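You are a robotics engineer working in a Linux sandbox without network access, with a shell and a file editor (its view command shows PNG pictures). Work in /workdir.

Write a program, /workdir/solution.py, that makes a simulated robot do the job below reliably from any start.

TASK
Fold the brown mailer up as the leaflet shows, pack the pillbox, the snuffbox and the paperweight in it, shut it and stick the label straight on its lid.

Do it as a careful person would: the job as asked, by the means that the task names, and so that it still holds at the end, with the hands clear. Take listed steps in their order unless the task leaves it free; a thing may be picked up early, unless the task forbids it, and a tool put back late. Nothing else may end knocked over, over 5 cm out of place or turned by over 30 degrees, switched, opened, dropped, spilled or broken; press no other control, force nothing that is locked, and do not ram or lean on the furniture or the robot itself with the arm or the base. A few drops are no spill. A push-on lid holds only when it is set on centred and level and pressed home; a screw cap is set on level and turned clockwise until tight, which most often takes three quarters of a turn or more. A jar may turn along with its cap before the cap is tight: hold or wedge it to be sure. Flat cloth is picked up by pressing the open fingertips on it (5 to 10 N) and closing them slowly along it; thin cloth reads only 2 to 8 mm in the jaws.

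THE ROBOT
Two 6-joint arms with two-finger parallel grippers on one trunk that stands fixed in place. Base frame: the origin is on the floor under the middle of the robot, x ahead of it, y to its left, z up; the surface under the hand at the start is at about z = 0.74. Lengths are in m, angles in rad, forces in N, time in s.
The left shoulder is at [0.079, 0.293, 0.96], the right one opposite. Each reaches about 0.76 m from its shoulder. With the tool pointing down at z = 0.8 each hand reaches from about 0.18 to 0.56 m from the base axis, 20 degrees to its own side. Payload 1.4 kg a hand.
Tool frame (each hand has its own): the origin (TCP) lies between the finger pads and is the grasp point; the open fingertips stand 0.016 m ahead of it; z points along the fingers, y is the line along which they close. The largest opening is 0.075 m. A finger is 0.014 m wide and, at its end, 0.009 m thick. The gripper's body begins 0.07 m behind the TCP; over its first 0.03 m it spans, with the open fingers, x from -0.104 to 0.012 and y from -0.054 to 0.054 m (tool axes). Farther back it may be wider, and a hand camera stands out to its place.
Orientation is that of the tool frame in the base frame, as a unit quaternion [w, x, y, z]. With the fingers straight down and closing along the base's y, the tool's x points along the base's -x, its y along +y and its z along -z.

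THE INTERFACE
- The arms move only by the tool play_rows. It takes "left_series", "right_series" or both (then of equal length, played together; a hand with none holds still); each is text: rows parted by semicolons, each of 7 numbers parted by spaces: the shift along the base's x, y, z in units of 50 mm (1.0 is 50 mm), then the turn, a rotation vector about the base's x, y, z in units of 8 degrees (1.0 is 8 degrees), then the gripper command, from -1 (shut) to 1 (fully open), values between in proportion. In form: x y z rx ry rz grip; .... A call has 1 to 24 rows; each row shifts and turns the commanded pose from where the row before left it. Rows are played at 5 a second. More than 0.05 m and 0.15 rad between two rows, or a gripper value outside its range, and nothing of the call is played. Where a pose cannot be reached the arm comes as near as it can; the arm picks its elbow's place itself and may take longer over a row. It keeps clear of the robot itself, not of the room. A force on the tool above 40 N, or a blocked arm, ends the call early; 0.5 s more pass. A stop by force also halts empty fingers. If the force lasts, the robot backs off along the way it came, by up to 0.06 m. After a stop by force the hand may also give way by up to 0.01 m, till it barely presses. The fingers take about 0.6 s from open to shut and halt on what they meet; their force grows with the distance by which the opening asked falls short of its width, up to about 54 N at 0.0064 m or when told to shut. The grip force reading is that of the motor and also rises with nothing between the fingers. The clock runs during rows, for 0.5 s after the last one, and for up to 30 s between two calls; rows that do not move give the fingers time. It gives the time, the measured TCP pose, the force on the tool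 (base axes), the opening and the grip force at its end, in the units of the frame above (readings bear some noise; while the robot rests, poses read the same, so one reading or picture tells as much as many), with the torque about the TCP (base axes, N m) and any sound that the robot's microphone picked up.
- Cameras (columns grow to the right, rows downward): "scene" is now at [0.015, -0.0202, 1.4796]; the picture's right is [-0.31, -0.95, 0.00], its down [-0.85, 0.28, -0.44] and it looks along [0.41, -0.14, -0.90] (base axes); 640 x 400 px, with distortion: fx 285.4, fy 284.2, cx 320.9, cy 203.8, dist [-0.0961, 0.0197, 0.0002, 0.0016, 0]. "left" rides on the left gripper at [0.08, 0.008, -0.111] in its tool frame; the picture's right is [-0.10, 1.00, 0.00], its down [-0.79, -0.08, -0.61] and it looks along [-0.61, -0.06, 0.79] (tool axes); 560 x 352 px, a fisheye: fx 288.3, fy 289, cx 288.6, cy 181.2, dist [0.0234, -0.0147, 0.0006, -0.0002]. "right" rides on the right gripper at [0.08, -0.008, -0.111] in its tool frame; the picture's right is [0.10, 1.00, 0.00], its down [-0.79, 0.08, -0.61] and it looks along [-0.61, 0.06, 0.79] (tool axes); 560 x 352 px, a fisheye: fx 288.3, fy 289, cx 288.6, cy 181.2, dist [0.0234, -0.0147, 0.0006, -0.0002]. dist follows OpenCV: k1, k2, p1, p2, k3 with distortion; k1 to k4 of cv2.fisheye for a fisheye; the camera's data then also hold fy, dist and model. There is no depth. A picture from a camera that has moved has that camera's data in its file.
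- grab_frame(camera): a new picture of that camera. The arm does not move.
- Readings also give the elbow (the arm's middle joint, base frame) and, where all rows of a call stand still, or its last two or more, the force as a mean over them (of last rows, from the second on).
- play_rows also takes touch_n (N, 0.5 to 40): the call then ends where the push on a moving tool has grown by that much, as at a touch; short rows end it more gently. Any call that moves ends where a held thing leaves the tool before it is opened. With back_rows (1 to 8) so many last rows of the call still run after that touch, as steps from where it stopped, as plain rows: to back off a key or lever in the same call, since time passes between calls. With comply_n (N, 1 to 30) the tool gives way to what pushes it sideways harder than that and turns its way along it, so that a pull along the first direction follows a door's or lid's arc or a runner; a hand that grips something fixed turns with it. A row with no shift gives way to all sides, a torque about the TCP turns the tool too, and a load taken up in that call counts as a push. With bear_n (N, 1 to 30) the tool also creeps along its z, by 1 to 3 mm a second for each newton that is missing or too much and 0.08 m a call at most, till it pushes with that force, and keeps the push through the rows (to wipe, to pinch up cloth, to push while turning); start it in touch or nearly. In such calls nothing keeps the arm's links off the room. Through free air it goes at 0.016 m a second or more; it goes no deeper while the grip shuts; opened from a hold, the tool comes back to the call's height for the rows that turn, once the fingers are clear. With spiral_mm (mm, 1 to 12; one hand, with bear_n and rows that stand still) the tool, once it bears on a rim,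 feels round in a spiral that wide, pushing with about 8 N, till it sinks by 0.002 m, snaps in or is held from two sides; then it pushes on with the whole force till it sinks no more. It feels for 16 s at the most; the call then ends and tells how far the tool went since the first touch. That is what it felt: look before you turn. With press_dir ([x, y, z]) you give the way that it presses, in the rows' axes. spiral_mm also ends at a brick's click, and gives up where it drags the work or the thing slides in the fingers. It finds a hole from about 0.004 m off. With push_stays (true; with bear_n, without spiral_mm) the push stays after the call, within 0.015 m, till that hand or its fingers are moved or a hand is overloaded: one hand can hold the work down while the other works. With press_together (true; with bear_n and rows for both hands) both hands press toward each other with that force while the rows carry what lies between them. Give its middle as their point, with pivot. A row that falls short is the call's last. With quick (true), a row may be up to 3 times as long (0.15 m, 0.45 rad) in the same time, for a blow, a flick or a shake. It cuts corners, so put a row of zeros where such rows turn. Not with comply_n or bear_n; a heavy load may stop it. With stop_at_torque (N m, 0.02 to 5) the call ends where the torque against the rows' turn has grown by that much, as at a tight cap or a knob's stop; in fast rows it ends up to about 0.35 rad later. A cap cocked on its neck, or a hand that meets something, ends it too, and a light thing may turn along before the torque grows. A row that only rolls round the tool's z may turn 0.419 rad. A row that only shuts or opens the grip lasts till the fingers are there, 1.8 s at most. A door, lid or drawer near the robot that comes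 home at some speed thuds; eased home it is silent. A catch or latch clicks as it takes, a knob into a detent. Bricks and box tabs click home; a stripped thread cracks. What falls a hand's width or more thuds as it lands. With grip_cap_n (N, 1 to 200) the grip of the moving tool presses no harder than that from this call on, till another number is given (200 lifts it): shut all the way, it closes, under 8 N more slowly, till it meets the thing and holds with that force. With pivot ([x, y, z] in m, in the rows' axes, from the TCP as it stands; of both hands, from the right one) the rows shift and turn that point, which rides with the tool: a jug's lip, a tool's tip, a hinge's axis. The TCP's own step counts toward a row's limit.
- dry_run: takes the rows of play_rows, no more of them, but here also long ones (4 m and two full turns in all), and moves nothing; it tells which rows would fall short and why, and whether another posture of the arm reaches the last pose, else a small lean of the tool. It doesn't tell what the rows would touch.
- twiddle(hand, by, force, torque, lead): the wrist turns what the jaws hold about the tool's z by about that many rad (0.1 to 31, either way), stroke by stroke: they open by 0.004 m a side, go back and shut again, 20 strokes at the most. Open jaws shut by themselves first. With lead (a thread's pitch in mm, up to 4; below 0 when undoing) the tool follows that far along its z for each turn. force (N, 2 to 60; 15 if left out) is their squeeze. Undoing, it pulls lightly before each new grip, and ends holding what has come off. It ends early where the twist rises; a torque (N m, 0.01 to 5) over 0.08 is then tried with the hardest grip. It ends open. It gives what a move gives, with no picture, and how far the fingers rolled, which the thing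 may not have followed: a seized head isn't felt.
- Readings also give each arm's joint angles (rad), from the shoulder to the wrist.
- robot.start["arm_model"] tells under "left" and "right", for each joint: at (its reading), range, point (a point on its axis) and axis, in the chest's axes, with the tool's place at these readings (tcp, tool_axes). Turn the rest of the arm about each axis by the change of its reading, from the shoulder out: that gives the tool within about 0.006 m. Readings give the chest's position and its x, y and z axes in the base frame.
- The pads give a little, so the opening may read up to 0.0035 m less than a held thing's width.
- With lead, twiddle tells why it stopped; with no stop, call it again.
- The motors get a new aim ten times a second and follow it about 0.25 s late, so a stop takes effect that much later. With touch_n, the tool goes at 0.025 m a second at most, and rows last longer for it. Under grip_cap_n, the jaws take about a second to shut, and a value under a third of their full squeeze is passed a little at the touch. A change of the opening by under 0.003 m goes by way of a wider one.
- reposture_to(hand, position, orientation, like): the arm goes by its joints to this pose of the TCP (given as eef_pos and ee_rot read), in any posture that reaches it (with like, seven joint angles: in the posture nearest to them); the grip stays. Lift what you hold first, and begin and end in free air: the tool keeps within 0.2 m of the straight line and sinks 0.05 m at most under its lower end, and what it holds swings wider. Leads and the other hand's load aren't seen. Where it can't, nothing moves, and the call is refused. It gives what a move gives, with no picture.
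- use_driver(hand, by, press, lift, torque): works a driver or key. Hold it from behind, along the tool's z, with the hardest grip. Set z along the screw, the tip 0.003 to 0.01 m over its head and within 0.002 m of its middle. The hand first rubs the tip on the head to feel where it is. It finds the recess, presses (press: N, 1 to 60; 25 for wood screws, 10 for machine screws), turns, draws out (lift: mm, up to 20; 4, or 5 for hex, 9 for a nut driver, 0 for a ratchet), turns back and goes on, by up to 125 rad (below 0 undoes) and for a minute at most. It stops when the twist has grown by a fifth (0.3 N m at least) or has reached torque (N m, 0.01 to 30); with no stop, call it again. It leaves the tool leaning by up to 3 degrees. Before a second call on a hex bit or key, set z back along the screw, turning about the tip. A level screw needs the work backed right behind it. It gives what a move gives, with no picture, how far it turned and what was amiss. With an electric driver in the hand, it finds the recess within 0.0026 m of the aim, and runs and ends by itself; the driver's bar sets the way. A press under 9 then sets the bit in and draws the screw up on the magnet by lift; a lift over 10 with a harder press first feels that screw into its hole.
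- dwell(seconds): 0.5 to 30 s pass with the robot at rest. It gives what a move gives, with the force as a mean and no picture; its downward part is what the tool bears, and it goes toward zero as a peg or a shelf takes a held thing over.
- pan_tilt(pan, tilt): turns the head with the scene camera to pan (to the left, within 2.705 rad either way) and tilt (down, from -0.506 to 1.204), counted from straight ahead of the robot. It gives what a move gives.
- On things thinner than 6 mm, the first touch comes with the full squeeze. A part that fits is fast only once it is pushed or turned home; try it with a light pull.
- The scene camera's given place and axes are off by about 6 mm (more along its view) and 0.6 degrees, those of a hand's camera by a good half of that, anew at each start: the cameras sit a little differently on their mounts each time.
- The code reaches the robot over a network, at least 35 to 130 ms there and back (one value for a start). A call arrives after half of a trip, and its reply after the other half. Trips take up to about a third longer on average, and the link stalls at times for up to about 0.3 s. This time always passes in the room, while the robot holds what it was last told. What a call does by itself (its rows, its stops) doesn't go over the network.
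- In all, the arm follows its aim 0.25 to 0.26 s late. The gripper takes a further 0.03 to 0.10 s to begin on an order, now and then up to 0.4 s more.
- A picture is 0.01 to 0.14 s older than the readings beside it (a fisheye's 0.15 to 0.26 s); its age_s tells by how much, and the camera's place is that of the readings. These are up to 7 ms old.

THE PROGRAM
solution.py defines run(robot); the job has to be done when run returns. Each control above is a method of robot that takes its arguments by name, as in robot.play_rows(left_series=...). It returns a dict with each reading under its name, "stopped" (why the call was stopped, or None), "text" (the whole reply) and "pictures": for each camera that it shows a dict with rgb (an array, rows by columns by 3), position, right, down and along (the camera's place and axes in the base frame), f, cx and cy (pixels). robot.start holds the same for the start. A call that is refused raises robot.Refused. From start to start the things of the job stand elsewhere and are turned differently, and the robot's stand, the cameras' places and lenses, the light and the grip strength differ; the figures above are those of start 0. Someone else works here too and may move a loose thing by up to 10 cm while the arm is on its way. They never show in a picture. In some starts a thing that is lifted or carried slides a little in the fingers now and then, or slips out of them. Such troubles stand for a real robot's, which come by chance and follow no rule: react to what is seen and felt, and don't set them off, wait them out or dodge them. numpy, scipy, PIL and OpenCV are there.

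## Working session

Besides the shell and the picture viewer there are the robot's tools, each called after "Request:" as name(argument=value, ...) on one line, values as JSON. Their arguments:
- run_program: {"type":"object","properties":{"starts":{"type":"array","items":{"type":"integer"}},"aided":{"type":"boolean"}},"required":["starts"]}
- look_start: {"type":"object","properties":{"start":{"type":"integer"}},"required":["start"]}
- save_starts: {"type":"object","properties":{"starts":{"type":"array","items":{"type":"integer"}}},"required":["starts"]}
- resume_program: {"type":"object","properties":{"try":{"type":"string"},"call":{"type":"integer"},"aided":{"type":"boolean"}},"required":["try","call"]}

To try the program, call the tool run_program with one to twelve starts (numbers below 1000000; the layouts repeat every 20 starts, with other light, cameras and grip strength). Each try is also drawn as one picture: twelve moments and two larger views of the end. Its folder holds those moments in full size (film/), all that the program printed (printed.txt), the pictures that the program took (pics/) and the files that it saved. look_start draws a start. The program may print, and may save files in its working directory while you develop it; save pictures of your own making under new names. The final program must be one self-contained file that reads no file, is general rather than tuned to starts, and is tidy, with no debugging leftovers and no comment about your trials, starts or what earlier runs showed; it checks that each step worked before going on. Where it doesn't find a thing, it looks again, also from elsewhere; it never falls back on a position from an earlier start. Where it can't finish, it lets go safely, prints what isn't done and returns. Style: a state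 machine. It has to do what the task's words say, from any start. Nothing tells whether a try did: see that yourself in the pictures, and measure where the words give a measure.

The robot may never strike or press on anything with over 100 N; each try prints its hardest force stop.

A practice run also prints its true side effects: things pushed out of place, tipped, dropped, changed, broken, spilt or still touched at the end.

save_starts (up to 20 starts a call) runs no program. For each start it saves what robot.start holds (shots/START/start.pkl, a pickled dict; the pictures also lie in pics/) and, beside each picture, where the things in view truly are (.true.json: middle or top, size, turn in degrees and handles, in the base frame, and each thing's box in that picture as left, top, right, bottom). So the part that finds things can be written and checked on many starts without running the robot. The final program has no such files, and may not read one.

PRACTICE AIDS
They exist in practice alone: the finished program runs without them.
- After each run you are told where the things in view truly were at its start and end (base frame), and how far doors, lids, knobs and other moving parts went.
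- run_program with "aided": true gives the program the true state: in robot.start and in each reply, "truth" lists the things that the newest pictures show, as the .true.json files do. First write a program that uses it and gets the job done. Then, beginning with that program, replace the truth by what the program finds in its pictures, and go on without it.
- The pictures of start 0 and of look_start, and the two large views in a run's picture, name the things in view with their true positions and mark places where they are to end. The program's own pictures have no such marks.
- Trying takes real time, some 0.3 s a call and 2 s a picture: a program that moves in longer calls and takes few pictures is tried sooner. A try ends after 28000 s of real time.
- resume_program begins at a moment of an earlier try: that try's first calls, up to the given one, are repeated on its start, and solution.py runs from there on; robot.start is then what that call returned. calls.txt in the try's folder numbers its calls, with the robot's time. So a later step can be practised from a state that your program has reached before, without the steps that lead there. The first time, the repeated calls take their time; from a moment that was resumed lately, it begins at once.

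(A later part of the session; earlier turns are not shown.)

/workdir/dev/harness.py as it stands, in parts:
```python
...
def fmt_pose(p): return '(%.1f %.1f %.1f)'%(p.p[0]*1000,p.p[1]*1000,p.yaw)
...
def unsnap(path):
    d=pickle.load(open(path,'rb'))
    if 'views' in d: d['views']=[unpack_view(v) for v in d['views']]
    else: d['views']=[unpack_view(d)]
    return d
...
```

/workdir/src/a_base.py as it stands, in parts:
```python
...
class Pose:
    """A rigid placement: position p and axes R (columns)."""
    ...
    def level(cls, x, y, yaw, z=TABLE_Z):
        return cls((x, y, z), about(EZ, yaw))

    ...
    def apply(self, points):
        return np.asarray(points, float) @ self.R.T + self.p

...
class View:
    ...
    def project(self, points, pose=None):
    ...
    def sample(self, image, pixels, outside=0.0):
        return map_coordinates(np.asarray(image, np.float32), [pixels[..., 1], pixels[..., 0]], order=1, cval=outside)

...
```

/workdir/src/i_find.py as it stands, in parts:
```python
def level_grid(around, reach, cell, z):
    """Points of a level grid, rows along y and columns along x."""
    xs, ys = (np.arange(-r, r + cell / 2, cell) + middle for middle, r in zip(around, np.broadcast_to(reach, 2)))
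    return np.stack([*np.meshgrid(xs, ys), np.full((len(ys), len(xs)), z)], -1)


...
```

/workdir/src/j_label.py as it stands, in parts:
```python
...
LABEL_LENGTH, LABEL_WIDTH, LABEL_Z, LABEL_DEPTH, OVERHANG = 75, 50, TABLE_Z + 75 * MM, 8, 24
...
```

```bash
cd /workdir; cat src/k_job.py
```

```text
# -------------------------------------------------------- the state machine

FOLDING_X, BOXING_X, SHUTTING_X, LABELLING_YAW = 0.30, 0.412, 0.385, 30
FEEDER_REACH = 0.315
STRIP = ('outer', 'top', 'inner')


class Job:
    """Each state checks its goal against the latest survey, acts if it isn't met, and names the next state."""

    def __init__(self, robot):
        self.rig = Rig(robot)
        self.eyes = Eyes(self.rig)
        self.attempts = Counter()
        self.to_do = ['fold the mailer', 'pack the things', 'shut the mailer', 'stick the label']
        self.mailer, self.label, self.hold, self.middle = None, None, None, 0.0
        self.spots, self.locked, self.straightened = {}, set(), False

    def run(self, state=None):
        state = state or self.find_blank
        while state:
            state = state()

    def attempt(self, what, most):
        self.attempts[what] += 1
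        if self.attempts[what] > most:
            raise Failure(f'could not {what}')

    def survey(self, expected=None):
        """Look at the mailer again; `expected` names the hinges that were just worked on, with their likely angles."""
        self.mailer = self.eyes.survey(self.mailer, expected or {})

    def site(self, x, yaw=0):
        return Pose.level(x, self.middle, yaw)

    def border(self):
        return max(self.middle, self.mailer.pose.p[1] - 0.01)

    def stands_at(self, goal, along=0.012, across=0.02, turned=4):
        step = goal.step_to(self.mailer.pose)
        return abs(step[0]) < along and abs(step[1]) < across and abs(np.degrees(step[5])) < turned

    # ------------------------------------------------------- getting ready

    def find_blank(self):
        self.attempt('find the flat mailer', 4)
        park(self.rig)
        blank = self.eyes.find_blank(self.attempts['find the flat mailer'])
        if blank is None:
            return self.find_blank
        self.mailer = Mailer(blank)
        return self.calibrate

    def calibrate(self):
        for hand in HANDS:
            if not self.rig.arms[hand].sightings:
                self.attempt(f'calibrate the {hand} hand', 3)
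                calibrate_hand(self.rig, hand, self.mailer.pose)
                park(self.rig)
                blank = self.eyes.find_blank(1)
                if blank is None or np.linalg.norm(blank.step_to(self.mailer.pose)[[0, 1, 5]] * (1, 1, 0.2)) > 0.004:
                    self.rig.arms[hand].forget()
                    return self.find_blank
                return self.calibrate
        return self.find_label

    def find_label(self):
        self.attempt('find the label', 4)
        self.label = self.eyes.find_label(self.attempts['find the label'])
        if self.label is None:
            return self.find_label
        self.rig.feeder = self.label * Pose((0.0453, 0, -FEEDER_SIZE[2] / 2))
        self.middle = max(0.0, self.rig.feeder.apply(lattice((-60, 60), (-59, 59), 0))[:, 1].max() + FEEDER_REACH)
        return self.clear_table

    def clear_table(self):
        """Set aside the things that stand where the mailer is to be folded."""
        self.spots = self.eyes.find_things(self.mailer)
        crowding = [name for name, spot in self.spots.items() if in_the_way(spot.p, self.border())]
        if not crowding:
            self.survey()
            return self.centre_blank
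        self.attempt('clear the table', 9)
        self.shift_thing(max(crowding, key=lambda name: self.spots[name].p[1]))
        return self.clear_table

    def take_thing(self, name, packing):
        """Pick a thing up after a close look at it, and tell how it is held."""
        others = [spot.p for other, spot in self.spots.items() if other != name]
        for _ in range(3):
            grasp = choose_grasp(self.rig, name, self.spots[name], others, packing)
            if grasp is None:
                return None
            before, spot = self.spots[name], self.eyes.look_closely(name, self.spots[name], grasp)
            if spot is None:
                return None
            self.spots[name] = spot
            if np.linalg.norm(spot.p - before.p) < 0.008:
                grasp = choose_grasp(self.rig, name, spot, others, packing) if name == 'snuffbox' else grasp
                return grasp if grasp and pick(self.rig, spot.p, grasp) else None
        return None

    def shift_thing(self, name):
        grasp = self.take_thing(name, False)
        if grasp:
            goal = choose_aside(self.rig, name, grasp, self.border(), [spot.p for other, spot in self.spots.items() if other != name])
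            carry(self.rig, grasp, [goal.shifted(0.036 * EZ), goal])
        self.rig.move('left', [self.rig.aimed('left') * Pose((0, 0, -0.04))], 0.12)

    def centre_blank(self):
        if self.stands_at(self.site(FOLDING_X + 0.004)):
            return self.lift_back_wall
        self.attempt('slide the blank into place', 5)
        drag_blank(self.rig, self.mailer.pose, self.site(FOLDING_X + 0.002), FLAT_HOLDS)
        self.survey()
        return self.centre_blank

    # --------------------------------------------------------------- folding

    def lift_back_wall(self):
        if self.mailer['back'] > 16:
            return self.raise_back_wall
        self.attempt('lift the back wall', 6)
        lift_back(self.rig, self.mailer)
        self.survey({'back': 26, 'lid': 0, 'right wing': 0})
        return self.centre_blank if self.mailer['back'] < 4 else self.lift_back_wall

    def raise_back_wall(self):
        if self.mailer['back'] > 74:
            return self.make_room
        self.attempt('raise the back wall', 4)
        press_back(self.rig, self.mailer)
        self.survey({'back': 85, 'lid': 0, 'tuck': 0, 'left back ear': -20, 'right back ear': -20})
        return self.raise_back_wall

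    def make_room(self):
        """Move the mailer away from the robot, so that a hand fits in front of it."""
        goal = self.site(BOXING_X)
        if self.stands_at(goal, 0.014, 0.025, 6):
            return self.lift_front_wall
        self.attempt('push the mailer away', 4)
        drag_blank(self.rig, self.mailer.pose, goal, STRIP_HOLDS)
        self.survey()
        return self.make_room

    def lift_front_wall(self):
        if self.mailer['front'] > 36:
            return self.raise_front_wall
        self.attempt('lift the front wall', 4)
        lift_front(self.rig, self.mailer)
        self.survey({'front': 50, 'back': self.mailer['back']})
        return self.make_room if self.mailer['front'] < 4 else self.lift_front_wall

    def raise_front_wall(self):
        if self.mailer['front'] > 77:
            return self.fold_ears
        self.attempt('raise the front wall', 4)
        press_front(self.rig, self.mailer)
        self.survey({'front': 86, 'left front ear': -15, 'right front ear': -15})
        return self.raise_front_wall

    def fold_ears(self):
        for hand in ('right', 'left'):
            walls = [wall for wall in ('back', 'front') if self.mailer[f'{hand} {wall} ear'] < 74]
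            if walls:
                self.attempt(f'fold the {hand} ears', 4)
                fold_ears(self.rig, self.mailer, hand, walls)
                self.survey({f'{hand} {wall} ear': 86 for wall in walls})
                return self.fold_ears
        return self.fold_sides

    def fold_sides(self):
        hand = next((hand for hand in ('right', 'left') if hand not in self.locked), None)
        if hand is None:
            self.to_do.remove('fold the mailer')
            return self.pack_things
        rig, side, strip = self.rig, self.mailer.side(hand), [f'{hand} {name}' for name in STRIP]
        outer, top, inner = (self.mailer[name] for name in strip)
        self.attempt(f'roll in the {hand} wall', 10)
        hold_floor(rig, self.mailer.side(OTHER[hand]))
        if not self.straightened:
            self.straightened = True
            nudge_walls(rig, side, self.mailer['back'])
            expected = {'front': 87, 'back': 88}
        elif outer > 24:
            roll_side(rig, side, top + inner > 80)
            lock_side(rig, side)
            self.survey(dict(zip(strip, (90, 86, 94))))
            if self.mailer[strip[0]] > 82 and self.mailer[strip[1]] + self.mailer[strip[2]] > 165:
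                self.locked.add(hand)
            return self.fold_sides
        elif 2 * outer + top + inner > 8:
            raise_side(rig, side)
            expected = dict(zip(strip, (42, 23, 2)))
        else:
            crease_side(rig, side)
            expected = dict(zip(strip, (1, 18, 2)))
        leave_floor(rig, self.mailer.side(OTHER[hand]))
        self.survey(expected)
        return self.fold_sides

    # --------------------------------------------------------------- packing

    def pack_things(self):
        if not self.stands_at(self.site(BOXING_X), 0.02, 0.03, 8):
            self.attempt('set the box straight for packing', 4)
            drag_box(self.rig, self.mailer.pose, self.site(BOXING_X))
            self.survey()
            return self.pack_things
        self.spots = self.eyes.find_things(self.mailer)
        left_out = [name for name, spot in self.spots.items() if not inside(spot.p, self.mailer.pose)]
        if not left_out:
            self.to_do.remove('pack the things')
            return self.place_box
        name = left_out[0]
        self.attempt(f'pack the {name}', 6)
        if choose_grasp(self.rig, name, self.spots[name], [self.spots[other].p for other in left_out[1:]], True):
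            grasp = self.take_thing(name, True)
            if grasp:
                pack(self.rig, name, grasp, self.mailer.pose)
        else:
            self.shift_thing(name)
        self.survey()
        return self.pack_things

    # -------------------------------------------------------------- shutting

    def place_box(self):
        goal = Pose.level(SHUTTING_X, max(0.0, self.middle - 0.09), 0)
        if self.stands_at(goal, 0.012, 0.02, 5):
            return self.fold_wings
        self.attempt('set the box straight for shutting', 6)
        drag_box(self.rig, self.mailer.pose, goal)
        self.survey()
        return self.place_box

    def fold_wings(self):
        for hand in HANDS:
            if self.mailer[f'{hand} wing'] < 60:
                self.attempt(f'fold the {hand} wing', 3)
                block_box(self.rig, self.mailer.side(OTHER[hand]))
                fold_wing(self.rig, self.mailer.side(hand), self.mailer['back'] + self.mailer['lid'] / 2)
                unblock_box(self.rig, self.mailer.side(OTHER[hand]))
                self.survey({f'{hand} wing': 86, 'lid': self.mailer['lid']})
                return self.fold_wings
        return self.fold_tuck

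    def fold_tuck(self):
        if self.mailer['tuck'] > 32:
            return self.shut_lid
        self.attempt('fold the tuck', 3)
        fold_tuck(self.rig, self.mailer.side('right'), self.mailer['back'] + self.mailer['lid'] * 0.65)
        self.survey({'tuck': 50, 'lid': self.mailer['lid']})
        return self.fold_tuck

    def shut_lid(self):
        opening = 180 - self.mailer['back'] - self.mailer['lid']
        if opening < 4.5:
            self.to_do.remove('shut the mailer')
            return self.turn_box
        self.attempt('shut the lid', 5)
        if opening < 22 and tuck_is_in(self.mailer):
            press_lid(self.rig, self.mailer)
        else:
            close_lid(self.rig, self.mailer)
        self.survey({'back': 91, 'lid': 90, 'tuck': 88})
        return self.shut_lid

    # ------------------------------------------------------------- labelling

    def turn_box(self):
        goal = Pose.level(0.415, 0, LABELLING_YAW)
        if self.stands_at(goal):
            return self.take_label
        self.attempt('turn the box for the label', 4)
        slide_box(self.rig, self.mailer.pose, goal)
        self.survey()
        return self.turn_box

    def take_label(self):
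        self.attempt('take the label', 4)
        park(self.rig)
        self.label = self.eyes.look_at_label(self.label)
        self.hold = choose_hold(self.rig, self.label, self.mailer.pose)
        if self.hold is None:
            raise Failure('could not reach the label')
        take_label(self.rig, self.label, self.hold)
        return self.stick_label

    def stick_label(self):
        rig, box = self.rig, self.mailer.pose
        rig.play({'right': rig.swing('right', label_pose(label_place(box), self.hold._replace(pitch=LAY_PITCH), 8, 70))})
        lay_label(rig, box, self.hold)
        rig.play({'right': rig.swing('right', PARK['right'])})
        press_label(rig, box)
        self.survey()
        self.to_do.remove('stick the label')
        park(rig)
        return None
```

```bash
cd /workdir; cat dev/harness.py dev/x1.py dev/off.py dev/vis.py dev/ev.py dev/lg.sh dev/sub.py dev/build.py
```

```text
# ---- DEV HARNESS
import pickle, os, time, traceback, inspect, sys, types
np.set_printoptions(linewidth=200, suppress=True, precision=1)
TRUE_NAME={'front':'front wall','back':'back wall','lid':'lid','tuck':'tuck flap'}
CENTRE={'front':(-78.9,0),'back':(78.9,0),'lid':(156.2,0),'tuck':(230.2,0)}
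for _h in HANDS:
    for _a,_b,_c in (('front ear','front ear',(-77.7,117.3)),('back ear','back ear',(77.7,117.3)),('wing','lid wing',(157,106.8)),('outer','outer wall',(0,126)),('top','wall top',(0,156.8)),('inner','inner wall',(0,187))):
        TRUE_NAME[_h+' '+_a]=_h+' '+_b; CENTRE[_h+' '+_a]=(_c[0],_c[1]*SIDE[_h])
CFG=dict(truth=True,stop=None,resume=None,snap=True)
_LOG=[None]
def log(*a):
    if _LOG[0] is None: _LOG[0]=open(CFG.get('log','log.txt'),'w')
    print(*a,file=_LOG[0],flush=True)
SPENT,CALLS=Counter(),Counter()
class Spy:
    def __init__(s, robot, n=0):
        s.r=robot; s.start=robot.start; s.Refused=robot.Refused; s.n=n; s.truth={}; s.now={}; s.clock=0; s.take(robot.start)
    def take(s,r):
        s.clock=r.get('clock',s.clock)
        if r.get('truth'):
            s.now={t['name'].replace('brown mailer ',''):t for t in r['truth']}
            for k in ('brown mailer','label feeder','label','pillbox','snuffbox','paperweight'):
                if k in s.now and k in s.truth and k!='label':
                    d=np.linalg.norm(np.subtract(s.now[k]['centre'],s.truth[k]['centre']))
                    if d>0.02: log('   MOVED',k,'%d mm'%(d*1000),s.now[k]['centre'],s.now[k]['yaw'],s.now[k]['tilt'],'call',s.n)
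            s.truth.update(s.now)
    def __getattr__(s, name):
        def call(**k):
            s.n+=1
            t0=time.time(); r=getattr(s.r,name)(**k); SPENT[name]+=time.time()-t0; CALLS[name]+=1
            if name!='dry_run': s.take(r)
            if name in('play_rows','dwell'):
                ex=[l for l in r['text'].split('\n') if l and not l.startswith(('left_','right_','clock','chest','head','left joints','right joints','stops so far'))]
                if ex or r['stopped']: log('   [call %d]'%s.n,r['stopped'],ex)
            return r
        return call
def _mkpose(p,R): return Pose(p,R)
_m=types.ModuleType('devmod'); _m._mkpose=_mkpose; _mkpose.__module__='devmod'; sys.modules['devmod']=_m
Pose.__reduce__=lambda s:(_mkpose,(s.p,s.R))
def short(n): return ''.join({'right':'R','left':'L','outer':'o','inner':'i','top':'t','front':'F','back':'B','ear':'e','wing':'w'}.get(w,w) for w in n.split())
def fmt_angles(a,hide=()): return ' '.join('%s=%d'%(short(n),round(v)) for n,v in a.items() if abs(v)>=1 and n not in hide)
def true_angles(T): return {n:T[k]['now'] for n,k in TRUE_NAME.items() if k in T}
def true_mailer(T,now=None):
    now=now or T; A=true_angles(T); P=Mailer(Pose(),A).panel_poses()
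    pairs=[(P[n].apply(np.r_[CENTRE[n],1.4]*MM),now[k]['centre']) for n,k in TRUE_NAME.items() if k in now and ('wing' not in n and n not in('lid','tuck') and 'ear' not in n or abs(A.get('back',0))<1)]
    if 'brown mailer' in now: pairs+=[(np.zeros(3),now['brown mailer']['centre'])]*2
    if len(pairs)<3: return None
    a,b=(np.array(x)[:,:2] for x in zip(*pairs)); a0,b0=a-a.mean(0),b-b.mean(0)
    yaw=np.degrees(np.arctan2((a0[:,0]*b0[:,1]-a0[:,1]*b0[:,0]).sum(),(a0*b0).sum()))
    if np.sqrt((a0**2).sum())<0.1 and 'brown mailer' in now: yaw=now['brown mailer']['yaw']+90
    return Mailer(Pose.level(*(b.mean(0)-about(EZ,yaw)[:2,:2]@a.mean(0)),yaw),A)
def fmt_pose(p): return '(%.1f %.1f %.1f)'%(p.p[0]*1000,p.p[1]*1000,p.yaw)
def status(rig,hide=()):
    s=rig.robot; m=true_mailer(s.truth,s.now)
    return fmt_angles(true_angles(s.truth),hide)+(' | '+fmt_pose(m.pose)+(' t%d'%s.now['brown mailer']['tilt'] if s.now.get('brown mailer',{}).get('tilt') else '') if m else '')
def pack_view(v): return dict(rgb=v.rgb,focal=v.focal,centre=v.centre,dist=v.dist,fisheye=v.fisheye,pose=(v.pose.p,v.pose.R),name=v.name)
def unpack_view(d): return View(dict(rgb=d['rgb'],f=d['focal'][0],fy=d['focal'][1],cx=d['centre'][0]+.5,cy=d['centre'][1]+.5,dist=d['dist'],model='fisheye' if d['fisheye'] else ''),Pose(*d['pose']),d['name'])
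JOB=[None]
def snap(rig,views,tag,**kw):
    if CFG['snap']:
        pickle.dump(dict(views=[pack_view(v) for v in views],truth=rig.robot.truth,now=rig.robot.now,off=getattr(JOB[0],'off',Pose()),
        hands={h:(rig.tip(h).p,rig.tip(h).R,rig.opening(h),rig.joints(h)) for h in HANDS},**kw),open('snap_%04d_%s.pkl'%(rig.robot.n,tag),'wb'))
def unsnap(path):
    d=pickle.load(open(path,'rb'))
    if 'views' in d: d['views']=[unpack_view(v) for v in d['views']]
    else: d['views']=[unpack_view(d)]
    return d
def checkpoint(job,state):
    rig=job.rig; r=dict(rig.__dict__); r.pop('robot'); r.pop('play',None); r['reply']={k:v for k,v in rig.reply.items() if k!='pictures'}
    r['row']={h:tuple(x) for h,x in rig.row.items()}; r['arms']={h:a.__dict__ for h,a in rig.arms.items()}
    j={k:v for k,v in job.__dict__.items() if k not in('rig','eyes')}
    j['mailer']=job.mailer and (job.mailer.pose,job.mailer.angles); j['hold']=job.hold and tuple(job.hold)
    pickle.dump(dict(rig=r,job=j,n=rig.robot.n,state=state,truth=rig.robot.truth),open('ck_%d.pkl'%rig.robot.n,'wb'))
def restore(robot,path):
    d=pickle.load(open(path,'rb')); rig=Rig.__new__(Rig); rig.__dict__.update(d['rig'])
    for h in HANDS:
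        a=Arm.__new__(Arm); a.__dict__.update(rig.arms[h]); rig.arms[h]=a
    rig.row={h:Row(*r) for h,r in rig.row.items()}; rig.robot=Spy(robot,d['n']); rig.robot.truth=d['truth']|rig.robot.truth
    if robot.start.get('clock',0)>0:
        old,rig.reply=rig.reply,robot.start
        for h in HANDS:
            off=np.linalg.norm(np.subtract(old[h+'_eef_pos'],rig.reply[h+'_eef_pos']))
            if off>0.003: print('REPLAY OFF',h,off); rig.settle(h)
    job=Job(types.SimpleNamespace(start=d['start'])) if 'start' in d else Job.__new__(Job)
    job.__dict__.update(DEFAULTS); job.__dict__.update(d['job']); job.rig=rig; job.eyes=Eyes(rig)
    job.mailer=job.mailer and Mailer(*job.mailer); job.hold=job.hold and Hold(*job.hold)
    return job,d['state']
DEFAULTS={}
def watch_plays(job):
    rig=job.rig; orig=rig.play
    def play(rows,*a,**k):
        ok=orig(rows,*a,**k); f=sys._getframe(1)
        while f.f_code.co_name in('move','grip','stroke','play'): f=f.f_back
        box=job.mailer.pose if job.mailer else Pose()
        log('  %3d %s:%d'%(rig.robot.n,f.f_code.co_name,f.f_lineno-f.f_code.co_firstlineno),'' if ok else 'STOP',
            *['%s%s d%s g%d'%(h[0],Side(box,h).local(rig.tip(h).p).round().astype(int),(Side(box,h).local(rig.aimed(h).p)-Side(box,h).local(rig.tip(h).p)).round().astype(int),rig.opening(h)*1000) for h in rows],'|',status(rig,HIDE[0]))
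        return ok
    rig.play=play
HIDE=[()]
def true_spots(rig):
    T=rig.robot.truth; off=getattr(JOB[0],'off',Pose())
    return {n:off*Pose.level(*T[n]['centre'][:2],T[n]['yaw'],T[n]['foot_top_z'][0]) for n in THINGS if n in T}
def true_label(rig):
    t=rig.robot.truth['label']; return getattr(JOB[0],'off',Pose())*Pose.level(*t['centre'][:2],t['yaw']+90,LABEL_Z)
class TrueEyes(Eyes):
    def find_blank(s,attempt):
        rig=s.rig; est=Eyes.find_blank(s,attempt); rig.scene_error=Pose()
        v=rig.look('scene'); b=true_mailer(rig.robot.truth,rig.robot.now).pose
        log('blank',fmt_pose(b),'seen',est and fmt_pose(est))
        cam,_=camera_from_blank(v,b,v.pose,(12,8,5,3,3),(0.006,0.01))
        if cam is not None: rig.scene_error=v.pose.inverse()*cam; v.pose=cam
        snap(rig,[v],'blank'); return b
    def survey(s,mailer,expected):
        V=s.watch(mailer.pose); snap(s.rig,V,'survey',before=(mailer.pose,mailer.angles),expected=expected)
        return true_mailer(s.rig.robot.truth,s.rig.robot.now) or Mailer(mailer.pose,true_angles(s.rig.robot.truth))
    def find_things(s,mailer):
        rig=s.rig; rig.play({'right':rig.swing('right',PARK['right']),'left':rig.swing('left',looking_at('left',np.array([0.42,0.27,TABLE_Z]),0,0,0,0.36),OPENING)})
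        snap(rig,[rig.look('left',steady=True),rig.look('scene')],'things',before=(mailer.pose,mailer.angles)); return true_spots(rig)
    def look_closely(s,name,spot,grasp):
        rig=s.rig; rig.play({'left':rig.swing('left',grasp_pose(spot.p,grasp)*Pose((0,0,-0.07)),OPENING)})
        snap(rig,[rig.look('left',steady=True)],'close',name=name); return true_spots(rig)[name]
    def find_label(s,attempt):
        rig=s.rig; rig.play({'right':rig.swing('right',looking_at('right',np.array([0.40,-0.37,LABEL_Z]),0,0,0,0.30),OPENING)})
        snap(rig,[rig.look('right',steady=True),rig.look('scene')],'feeder'); return true_label(rig)
    def look_at_label(s,label):
        rig=s.rig; rig.play({'right':rig.swing('right',looking_at('right',label.p,label.yaw,0,0,0.19),OPENING)})
        snap(rig,[rig.look('right',steady=True)],'label'); return true_label(rig)
def run(robot):
    t0=time.time(); state='find_blank'
    if isinstance(CFG['resume'],list):
        def far(p):
            r=pickle.load(open(p,'rb'))['rig']['reply']; return abs(r['clock']-robot.start['clock'])*0.0002+sum(np.linalg.norm(np.subtract(r[h+'_eef_pos'],robot.start[h+'_eef_pos'])) for h in HANDS)
        CFG['resume']=min(CFG['resume'],key=far); print(CFG['resume'][-24:])
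    if CFG['resume']: job,state=restore(robot,CFG['resume']); state=CFG.get('state',state)
    else: job=Job(Spy(robot))
    JOB[0]=job
    if CFG['truth']: job.eyes=TrueEyes(job.rig)
    if 'eyes' in CFG: job.eyes=CFG['eyes'](job.rig)
    watch_plays(job); rig=job.rig; last=None; trail=[]
    try:
        if 'before' in CFG: CFG['before'](job)
        while state and state!=CFG['stop']:
            if rig.robot.n!=last: checkpoint(job,state)
            last=rig.robot.n
            if len(job.locked)==2: HIDE[0]=[n for n in PANELS if 'ear' in n or n.split()[-1] in STRIP]
            nxt=getattr(job,state)()
            if rig.robot.n!=last:
                log('== %s from call %d t=%d real=%d:'%(state,last,rig.robot.clock,time.time()-t0),status(rig)); trail.append(state)
            state=nxt and nxt.__name__
        checkpoint(job,state)
        if 'after' in CFG: CFG['after'](job)
    except Failure as e: print('FAILURE',state,e); log('FAILURE',state,e)
    except Exception: print(traceback.format_exc()[-500:]); log(traceback.format_exc())
    print('end at',state,'t=%d real=%d cpu=%d'%(rig.robot.clock,time.time()-t0,time.process_time()),status(rig))
    log('spent',{k:(CALLS[k],round(v)) for k,v in SPENT.items()})
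    print('repeats',{k:v for k,v in job.attempts.items() if v>1})

_ca=come_astride
def come_astride(rig,side,leg):
    _ca(rig,side,leg); snap(rig,[rig.look('right',steady=True),rig.look('left')],'astride')
_ll=lay_label
def lay_label(rig,box,hold):
    rig.play({'left':rig.swing('left',watch_pose(box,'left'),OPENING)})
    snap(rig,[rig.look('left',steady=True),rig.look('right'),rig.look('scene')],'held',hold=tuple(hold),box=box)
    _ll(rig,box,hold)
def after(job):
    rig=job.rig
    rig.robot.dwell(seconds=20); job.survey(); t=rig.robot.truth['label']; b=job.mailer.pose
    print('label',(b.local(t['centre'])/MM).round(),round(wrap(t['yaw']+90-b.yaw)),t['tilt'],job.hold)
CFG.update(after=after)
# offline: load src + harness, and a start
import glob,pickle,sys
exec(''.join(open(p).read() for p in sorted(glob.glob('/workdir/src/*.py'))+['/workdir/dev/harness.py']))
CFG['log']='/tmp/log.txt'
def panel_poses(box,a): return Mailer(box,a).panel_poses()
def start(n): return pickle.load(open('/workdir/shots/%d/start.pkl'%n,'rb'))
import json
def things(n):
    d=json.load(open('/workdir/shots/%d/pics/000_scene.true.json'%n))
    if not isinstance(d,list): d=[v for v in d.values() if isinstance(v,list) and v and isinstance(v[0],dict)][0]
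    return {t['name']:t for t in d}
exec(open('/workdir/dev/off.py').read())
from PIL import Image
def truth_of(d):
    m=true_mailer(d['truth'],d['now']) or Mailer(d['before'][0],true_angles(d['truth']))
    return m
def overlay(v,m,pose=None,scale=2,box=None,colour=(0,255,255),img=None):
    im=cv2.resize(v.rgb,None,fx=scale,fy=scale,interpolation=cv2.INTER_CUBIC) if img is None else img
    allp=[]
    for n,P in m.panel_poses().items():
        o=PANELS[n].outline; o=np.vstack([a+(b-a)*t for a,b in zip(o,np.roll(o,-1,0)) for t in np.arange(0,1,.1)])
        px=(v.project(P.apply(o),pose)+.5)*scale-.5; allp.append(px)
        for p in px: cv2.circle(im,tuple(np.round(p).astype(int)),0,colour,-1)
    return im,np.vstack(allp)
def crop(im,px,w,h):
    c=((px.min(0)+px.max(0))/2).astype(int); x=int(np.clip(c[0]-w//2,0,im.shape[1]-w)); y=int(np.clip(c[1]-h//2,0,im.shape[0]-h))
    return im[y:y+h,x:x+w]
def path_of(t):
    r,c=t.split(':'); a,b=r.split('/'); return glob.glob('/workdir/runs/%s_start%s/snap_%s_*.pkl'%(a,b,c))[0]
def show(V,m,size=440):
    fit=Fit(V,m); out=[]
    for v,e,sc in zip(V,fit.edges(m),(2.5,1.25,1.25)):
        im=cv2.resize(v.rgb,None,fx=sc,fy=sc,interpolation=cv2.INTER_CUBIC); px=(v.project(e.points)+.5)*sc-.5
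        for p,s in zip(px,e.support): cv2.circle(im,tuple(np.round(p).astype(int)),1,(0,255,0) if s>0.1 else (255,0,0) if s<-0.1 else (255,255,0),-1)
        out.append(crop(im,px,size+60,size))
    return np.hstack(out)
exec(open('/workdir/dev/vis.py').read())
import multiprocessing as mp
cv2.setNumThreads(1)
def chain(fs):
    last=[None]; return [one(f,last) for f in fs]
def one(f,last):
    d=unsnap(f); t=truth_of(d); old=Mailer(*d['before']); before=last[0] or old
    ex={k:(before[k] if v==old[k] and v!=0 else v) for k,v in d['expected'].items()}
    t0=time.process_time(); m,q=fit_mailer(d['views'],before,ex); dt=time.process_time()-t0; last[0]=m
    s=t.pose.step_to(m.pose); err={}
    for n in NAMES[1:]:
        if TRUE_NAME[n] in d['now'] and not n.endswith('top'):
            e=m[n]-t[n]
            if n.endswith('inner'): e+=m[n[:-5]+'top']-t[n[:-5]+'top']
            err[n]=e
    return f,s[0]*1000,s[1]*1000,np.degrees(s[5]),err,q,dt,t.angles,m.angles,ex
def tag(f): return f.split('/')[-2].replace('_start','/')+':'+f.split('/')[-1][5:9]
if __name__=='__main__':
    fs=sorted(glob.glob('/workdir/runs/%s/snap*survey.pkl'%(sys.argv[1]))); by={}
    for f in fs: by.setdefault(f.split('/')[-2],[]).append(f)
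    with mp.Pool(2) as p: R=sum(p.map(chain,list(by.values())[::int(sys.argv[2])],1),[])
    pickle.dump(R,open('/tmp/ev.pkl','wb'))
    A=np.array([r[1:4]+r[5:7] for r in R]); np.set_printoptions(precision=1)
    print(len(R),'x y yaw q dt pct 2/50/98\n',np.percentile(A,[2,50,98],axis=0).T.round(1).tolist())
    for kind in ('front','back','lid','tuck','front ear','back ear','wing','outer','inner'):
        e=[v for r in R for n,v in r[4].items() if n.replace('left ','').replace('right ','')==kind]
        if e: print(kind,np.percentile(e,[2,16,50,84,98]).round(1),end='; ')
    print(); k=0
    for r in R:
        bad={n:v for n,v in r[4].items() if abs(v)>(5 if n in('front','back','lid') else 9)}
        if bad or np.hypot(r[1],r[2])>3.5 or abs(r[3])>1.3:
            k+=1
            if k<int(sys.argv[3]): print(tag(r[0]),'%.0f %.0f %.1f q%d'%(r[1],r[2],r[3],r[5]),' '.join('%s %d/%d'%(short(n),r[8][n],r[7][n]) for n in bad))
    print('bad',k)
#!/bin/bash
# lg.sh RUN FROMPATTERN NLINES
awk -v p="$2" '$0~p{f=1} f' /workdir/runs/$1/log.txt | grep -v "look:\|watch:" | sed -E 's/ +/ /g; s/\[ /[/g; s/\(the readings.*//; s/; the commanded.*//' | head -${3:-40} | cut -c1-${4:-150}
def sub(path,*pairs):
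    s=open('/workdir/'+path).read()
    for a,b in pairs:
        assert a in s,(path,a)
        s=s.replace(a,b)
    open('/workdir/'+path,'w').write(s)
import sys,glob
parts=sorted(glob.glob('/workdir/src/*.py'))+sys.argv[1:]
open('/workdir/solution.py','w').write(''.join(open(p).read() for p in parts))
compile(open('/workdir/solution.py').read(),'solution.py','exec')
```

```bash
cd /workdir
cat > /tmp/l1.py <<'E'
exec(open('/workdir/dev/vis.py').read())
fs=sorted(glob.glob('/workdir/runs/08[468]*/snap*feeder.pkl'))[::2]+sorted(glob.glob('/workdir/runs/08[468]*/snap*_label.pkl'))
tiles=[]
for f in fs:
    d=unsnap(f); t=d['truth']['label']; L=Pose.level(*t['centre'][:2],t['yaw']+90,LABEL_Z)
    v=d['views'][0]
    g=L.apply(level_grid((0,0),(0.08,0.06),0.001,0)); px=v.project(g)
    im=np.dstack([v.sample(v.rgb[...,k],px) for k in range(3)]).astype(np.uint8)
    li=v.sample(v.light,px); tiles.append(im)
    print(f.split('/')[-2],fmt_pose(L),np.percentile(li[40:80,50:110],[10,50,90]).round(),np.percentile(li[20:30,70:130],[10,50,90]).round(),np.percentile(li[25:95,30:38],[10,50,90]).round(), (np.median(v.sample(v.red,px)[40:80,50:110])*100).round(),(np.median(v.sample(v.yellow,px)[40:80,50:110])*100).round())
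tiles+=[tiles[0]*0]*(-len(tiles)%6)
Image.fromarray(np.vstack([np.hstack(tiles[k:k+6]) for k in range(0,len(tiles),6)])).save('/workdir/v/lab.png')
E
python3 /tmp/l1.py
```

```text
084_start0 (425.0 -435.0 -19.0) [303. 560. 612.] [213. 216. 239.] [169. 212. 230.] 0.0 -1.0
084_start3 (408.0 -481.0 21.0) [461. 636. 670.] [217. 222. 229.] [255. 270. 275.] 0.0 0.0
086_start23 (408.0 -481.0 21.0) [471. 663. 700.] [218. 222. 237.] [264. 280. 285.] 0.0 0.0
086_start30 (309.0 -460.0 10.0) [  0. 605. 622.] [256. 268. 282.] [0. 0. 0.] -0.0 -1.0
086_start32 (251.0 -250.0 -35.0) [  0.   0. 659.] [0. 0. 0.] [0. 0. 0.] 0.0 0.0
086_start39 (326.0 -406.0 10.0) [458. 678. 698.] [237. 243. 255.] [0. 0. 0.] -0.0 -1.0
088_start24 (445.0 -456.0 22.0) [150. 477. 591.] [155. 208. 254.] [245. 260. 280.] -1.0 -1.0
088_start27 (389.0 -351.0 -7.0) [483. 678. 717.] [199. 211. 223.] [222. 235. 242.] 1.0 1.0
088_start33 (393.0 -310.0 18.0) [439. 615. 639.] [176. 194. 227.] [225. 240. 254.] -1.0 -0.0
088_start36 (346.0 -382.0 22.0) [435. 578. 582.] [223. 235. 243.] [271. 287. 299.] -1.0 -3.0
088_start38 (505.0 -415.0 -30.0) [410. 585. 641.] [101. 108. 121.] [ 66.  73. 108.] 1.0 1.0
084_start0 (425.0 -435.0 -19.0) [393. 593. 618.] [199. 209. 233.] [225. 239. 249.] -0.0 -0.0
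086_start30 (309.0 -460.0 10.0) [400. 568. 587.] [172. 206. 232.] [250. 263. 290.] -1.0 -1.0
088_start22 (438.0 -447.0 7.0) [438. 612. 641.] [181. 198. 224.] [245. 250. 255.] 0.0 0.0
088_start24 (445.0 -456.0 22.0) [403. 591. 604.] [184. 204. 251.] [255. 260. 272.] -1.0 -1.0
088_start26 (375.0 -325.0 -22.0) [418. 604. 639.] [198. 207. 223.] [230. 243. 252.] 0.0 0.0
088_start36 (346.0 -382.0 22.0) [408. 597. 613.] [168. 203. 230.] [257. 266. 280.] -1.0 -2.0
088_start37 (463.0 -358.0 19.0) [406. 609. 627.] [179. 198. 222.] [248. 258. 269.] 0.0 0.0
088_start52 (251.0 -250.0 -35.0) [439. 667. 711.] [226. 235. 247.] [166. 225. 244.] 1.0 1.0
```

View /workdir/v/lab.png

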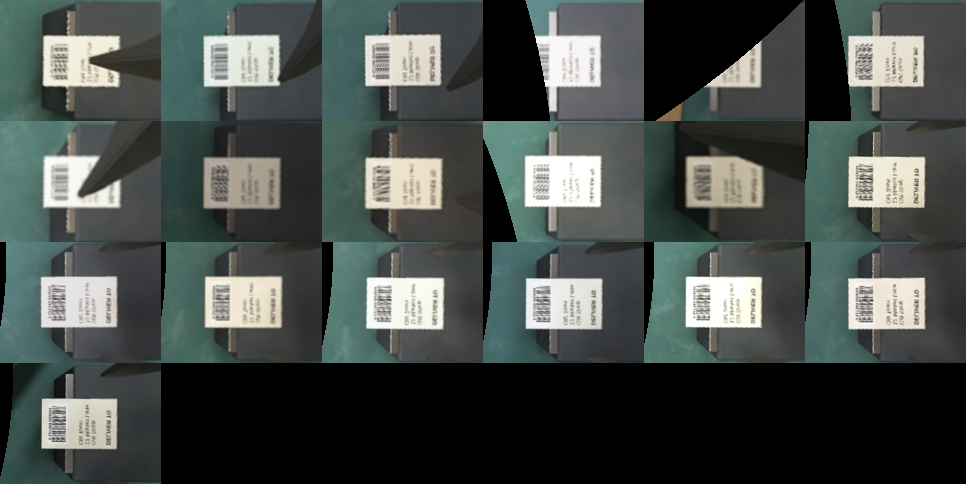

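```bash
cd /workdir; for r in runs/08[468]_*; do echo -n "$(basename $r): "; grep -h "MOVED\|^== " $r/log.txt | awk '/MOVED/{m=m" ["$2" "$3" "$4" c"$NF"]"} /^== /{ if(m!="" && $2!="centre_blank" && $2!="make_room" && $2!="place_box" && $2!="turn_box") printf "%s:%s ", $2, m; m=""}'; echo; done | sed 's/brown mailer/M/g' | cut -c1-420
```

```text
084_start0: clear_table: [snuffbox 29 mm c74] [snuffbox 141 mm c75] [snuffbox 30 mm c76] clear_table: [paperweight 32 mm c89] [paperweight 138 mm c90] [paperweight 29 mm c91] clear_table: [pillbox 36 mm c104] [pillbox 400 mm c105] lift_front_wall: [M 22 c174] pack_things: [pillbox 53 mm c349] [pillbox 42 mm c350] [pillbox 30 mm c357] [pillbox 510 mm c358] [pillbox 46 mm c359] [pillbox 60 mm c360] pack_things: [paperw
084_start12: clear_table: [pillbox 36 mm c74] [pillbox 189 mm c75] [pillbox 35 mm c76] clear_table: [paperweight 33 mm c89] [paperweight 58 mm c90] [paperweight 32 mm c91] clear_table: [snuffbox 36 mm c104] [snuffbox 282 mm c105] [snuffbox 32 mm c106] 
084_start3: clear_table: [pillbox 34 mm c74] [pillbox 77 mm c75] [pillbox 34 mm c76] clear_table: [snuffbox 30 mm c89] [snuffbox 327 mm c90] [snuffbox 33 mm c91] clear_table: [paperweight 24 mm c104] [paperweight 180 mm c105] [paperweight 27 mm c106] lift_front_wall: [M 21 c188] pack_things: [pillbox 33 mm c362] [pillbox 384 mm c363] [pillbox 67 mm c364] pack_things: [paperweight 26 mm c382] [paperweight 324 mm c383]
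086_start21: clear_table: [pillbox 35 mm c74] [pillbox 105 mm c75] [pillbox 34 mm c76] clear_table: [paperweight 27 mm c89] [paperweight 225 mm c90] [paperweight 29 mm c91] clear_table: [snuffbox 35 mm c104] [snuffbox 229 mm c105] [snuffbox 32 mm c106] pack_things: [pillbox 34 mm c353] [pillbox 366 mm c354] [pillbox 68 mm c355] pack_things: [paperweight 31 mm c373] [paperweight 278 mm c374] [paperweight 65 mm c375] p
086_start23: clear_table: [pillbox 35 mm c74] [pillbox 77 mm c75] [pillbox 37 mm c76] clear_table: [snuffbox 30 mm c89] [snuffbox 309 mm c90] [snuffbox 44 mm c91] clear_table: [paperweight 23 mm c104] [paperweight 176 mm c105] [paperweight 25 mm c106] lift_front_wall: [M 21 c171] pack_things: [pillbox 33 mm c348] [pillbox 371 mm c349] [pillbox 66 mm c350] pack_things: [paperweight 27 mm c368] [paperweight 315 mm c369
086_start29: clear_table: [snuffbox 37 mm c74] [snuffbox 134 mm c75] [snuffbox 35 mm c76] clear_table: [paperweight 32 mm c89] [paperweight 179 mm c90] [paperweight 31 mm c91] clear_table: [pillbox 29 mm c104] [pillbox 204 mm c105] [pillbox 30 mm c106] lift_front_wall: [M 30 c163] [M 21 c164] lift_front_wall: [M 24 c190] pack_things: [pillbox 33 mm c388] [pillbox 372 mm c389] [pillbox 67 mm c390] pack_things: [paperw
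086_start30: clear_table: [pillbox 36 mm c74] [pillbox 250 mm c75] [pillbox 34 mm c76] clear_table: [snuffbox 35 mm c89] [snuffbox 183 mm c90] [snuffbox 36 mm c91] clear_table: [paperweight 29 mm c104] [paperweight 224 mm c105] [paperweight 28 mm c106] pack_things: [M 23 c344] pack_things: [pillbox 35 mm c360] [pillbox 369 mm c361] [pillbox 68 mm c362] pack_things: [paperweight 27 mm c380] [paperweight 310 mm c381] [
086_start31: clear_table: [snuffbox 35 mm c65] [snuffbox 166 mm c66] [snuffbox 34 mm c67] clear_table: [pillbox 35 mm c80] [pillbox 209 mm c81] [pillbox 35 mm c82] clear_table: [paperweight 28 mm c95] [paperweight 225 mm c96] [paperweight 29 mm c97] pack_things: [pillbox 36 mm c342] [pillbox 377 mm c343] [pillbox 67 mm c344] pack_things: [paperweight 69 mm c360] pack_things: [paperweight 28 mm c378] [paperweight 255 
086_start32: clear_table: [pillbox 36 mm c74] [pillbox 189 mm c75] [pillbox 29 mm c76] clear_table: [paperweight 33 mm c89] [paperweight 58 mm c90] [paperweight 31 mm c91] clear_table: [snuffbox 36 mm c104] [snuffbox 286 mm c105] [snuffbox 35 mm c106] lift_front_wall: [M 22 c192] pack_things: [pillbox 32 mm c371] [pillbox 370 mm c372] [pillbox 71 mm c373] pack_things: [paperweight 31 mm c391] [paperweight 279 mm c392
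086_start35: clear_table: [pillbox 34 mm c65] [pillbox 142 mm c66] [pillbox 36 mm c67] clear_table: [snuffbox 34 mm c80] [snuffbox 203 mm c81] [snuffbox 33 mm c82] clear_table: [paperweight 29 mm c95] [paperweight 256 mm c96] [paperweight 32 mm c97] lift_front_wall: [M 21 c164] pack_things: [pillbox 33 mm c339] [pillbox 361 mm c340] [pillbox 64 mm c341] pack_things: [paperweight 28 mm c359] [paperweight 298 mm c360] 
086_start39: clear_table: [paperweight 32 mm c74] [paperweight 125 mm c75] [paperweight 31 mm c76] clear_table: [pillbox 36 mm c89] [pillbox 123 mm c90] [pillbox 35 mm c91] clear_table: [snuffbox 32 mm c104] [snuffbox 153 mm c105] [snuffbox 32 mm c106] lift_front_wall: [M 21 c164] pack_things: [pillbox 35 mm c342] [pillbox 366 mm c343] [pillbox 68 mm c344] pack_things: [paperweight 30 mm c362] [paperweight 294 mm c36
088_start22: clear_table: [pillbox 35 mm c68] [pillbox 83 mm c69] [pillbox 34 mm c70] clear_table: [snuffbox 36 mm c83] [snuffbox 206 mm c84] [snuffbox 33 mm c85] clear_table: [paperweight 30 mm c98] [paperweight 243 mm c99] [paperweight 29 mm c100] pack_things: [pillbox 35 mm c346] [pillbox 351 mm c347] [pillbox 68 mm c348] pack_things: [paperweight 28 mm c366] [paperweight 295 mm c367] [paperweight 66 mm c368] pack
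088_start24: clear_table: [snuffbox 36 mm c74] [snuffbox 259 mm c75] [snuffbox 35 mm c76] clear_table: [pillbox 36 mm c89] [pillbox 190 mm c90] [pillbox 34 mm c91] clear_table: [paperweight 29 mm c104] [paperweight 263 mm c105] [paperweight 29 mm c106] lift_front_wall: [M 20 c171] pack_things: [pillbox 36 mm c352] [pillbox 368 mm c353] [pillbox 68 mm c354] pack_things: [paperweight 27 mm c372] [paperweight 306 mm c37
088_start25: 
088_start26: clear_table: [paperweight 83 mm c72] clear_table: [paperweight 30 mm c86] [paperweight 113 mm c87] [paperweight 30 mm c88] clear_table: [pillbox 33 mm c101] [pillbox 273 mm c102] [pillbox 32 mm c103] pack_things: [pillbox 33 mm c339] [pillbox 442 mm c340] [pillbox 68 mm c341] pack_things: [paperweight 31 mm c359] [paperweight 283 mm c360] [paperweight 65 mm c361] pack_things: [snuffbox 34 mm c379] [snuff
088_start27: clear_table: [paperweight 34 mm c74] [paperweight 288 mm c75] [paperweight 29 mm c76] clear_table: [pillbox 36 mm c89] [pillbox 55 mm c90] clear_table: [pillbox 36 mm c103] [pillbox 184 mm c104] [pillbox 33 mm c105] lift_front_wall: [M 22 c163] pack_things: [pillbox 32 mm c363] [pillbox 440 mm c364] [pillbox 67 mm c365] pack_things: [paperweight 29 mm c383] [paperweight 244 mm c384] pack_things: [M 71 c4
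088_start28: clear_table: [pillbox 32 mm c71] [pillbox 150 mm c72] [pillbox 31 mm c73] clear_table: [snuffbox 39 mm c86] [snuffbox 158 mm c87] [snuffbox 35 mm c88] clear_table: [paperweight 29 mm c101] [paperweight 269 mm c102] [paperweight 27 mm c103] fold_sides: [M 232 c286] 
088_start33: clear_table: [snuffbox 35 mm c74] [snuffbox 66 mm c75] [snuffbox 34 mm c76] clear_table: [pillbox 36 mm c89] [pillbox 184 mm c90] [pillbox 36 mm c91] clear_table: [paperweight 31 mm c104] [paperweight 171 mm c105] [paperweight 29 mm c106] lift_front_wall: [M 22 c176] 
088_start34: clear_table: [snuffbox 35 mm c74] [snuffbox 161 mm c75] [snuffbox 32 mm c76] raise_front_wall: [M 22 c161] fold_sides: [M 34 c275] [M 25 c283] 
088_start36: clear_table: [pillbox 35 mm c74] [pillbox 112 mm c75] [pillbox 36 mm c76] clear_table: [snuffbox 33 mm c89] [snuffbox 67 mm c90] [snuffbox 36 mm c91] clear_table: [paperweight 32 mm c104] [paperweight 199 mm c105] [paperweight 27 mm c106] pack_things: [pillbox 36 mm c345] [pillbox 91 mm c346] pack_things: [pillbox 34 mm c364] [pillbox 279 mm c365] [pillbox 68 mm c366] pack_things: [paperweight 28 mm c384
088_start37: clear_table: [pillbox 36 mm c74] [pillbox 184 mm c75] [pillbox 34 mm c76] clear_table: [paperweight 34 mm c89] [paperweight 257 mm c90] [paperweight 31 mm c91] clear_table: [snuffbox 36 mm c104] [snuffbox 267 mm c105] [snuffbox 32 mm c106] pack_things: [pillbox 36 mm c347] [pillbox 372 mm c348] [pillbox 68 mm c349] pack_things: [paperweight 30 mm c367] [paperweight 297 mm c368] [paperweight 66 mm c369] p
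088_start38: clear_table: [paperweight 30 mm c74] [paperweight 56 mm c75] [paperweight 31 mm c76] clear_table: [snuffbox 34 mm c89] [snuffbox 54 mm c90] [snuffbox 35 mm c91] clear_table: [pillbox 37 mm c104] [pillbox 269 mm c105] [pillbox 33 mm c106] lift_front_wall: [M 22 c164] pack_things: [pillbox 33 mm c338] [pillbox 400 mm c339] [pillbox 66 mm c340] pack_things: [paperweight 30 mm c358] [paperweight 302 mm c359]
088_start52: clear_table: [pillbox 36 mm c74] [pillbox 187 mm c75] [pillbox 35 mm c76] clear_table: [paperweight 32 mm c89] [paperweight 59 mm c90] [paperweight 33 mm c91] clear_table: [snuffbox 35 mm c104] [snuffbox 284 mm c105] [snuffbox 32 mm c106] pack_things: [pillbox 33 mm c343] [pillbox 357 mm c344] [pillbox 69 mm c345] pack_things: [paperweight 32 mm c363] [paperweight 271 mm c364] [paperweight 67 mm c365] pa
```

```bash
cd /workdir; grep -h "\[call" runs/08[68]_*/log.txt | sed -E 's/\[call [0-9]+\]//; s/[0-9]+(\.[0-9]+)?/N/g' | cut -c1-170 | sort | uniq -c | sort -rn | head -24
```

```text
     33     None ['heard: click']
     23     stopped in row N (right hand): the held thing left the tool; the commanded pose is now the measured one ['stopped in row N (right hand): the held thing left the tool;
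     11     stopped in row N (left hand): the held thing left the tool; the commanded pose is now the measured one ['stopped in row N (left hand): the held thing left the tool; t
      9     stopped in row N (left hand): the force on the tool passed its limit at N N (the readings are from after the stop); the commanded pose is now the measured one ['stopp
      9     None ["right hand out of reach, approached as far as the arm can: row N (row N: the arm would meet the robot's body; short by N m and N rad)"]
      3     stopped in row N (right hand): the arm was blocked; the commanded pose is now the measured one ['stopped in row N (right hand): the arm was blocked; the commanded pos
      3     None ["left hand out of reach, approached as far as the arm can: row N (row N: the arm would meet the robot's body; short by N m and N rad)"]
      1     stopped in row N (right hand): the arm was blocked (hand on something outside); the commanded pose is now the measured one ['stopped in row N (right hand): the arm wa
      1     None ['heard: thud']
      1     None ["left hand out of reach, approached as far as the arm can: row N (row N: the arm can't take that pose from this posture; short by N m and N rad)"]
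```

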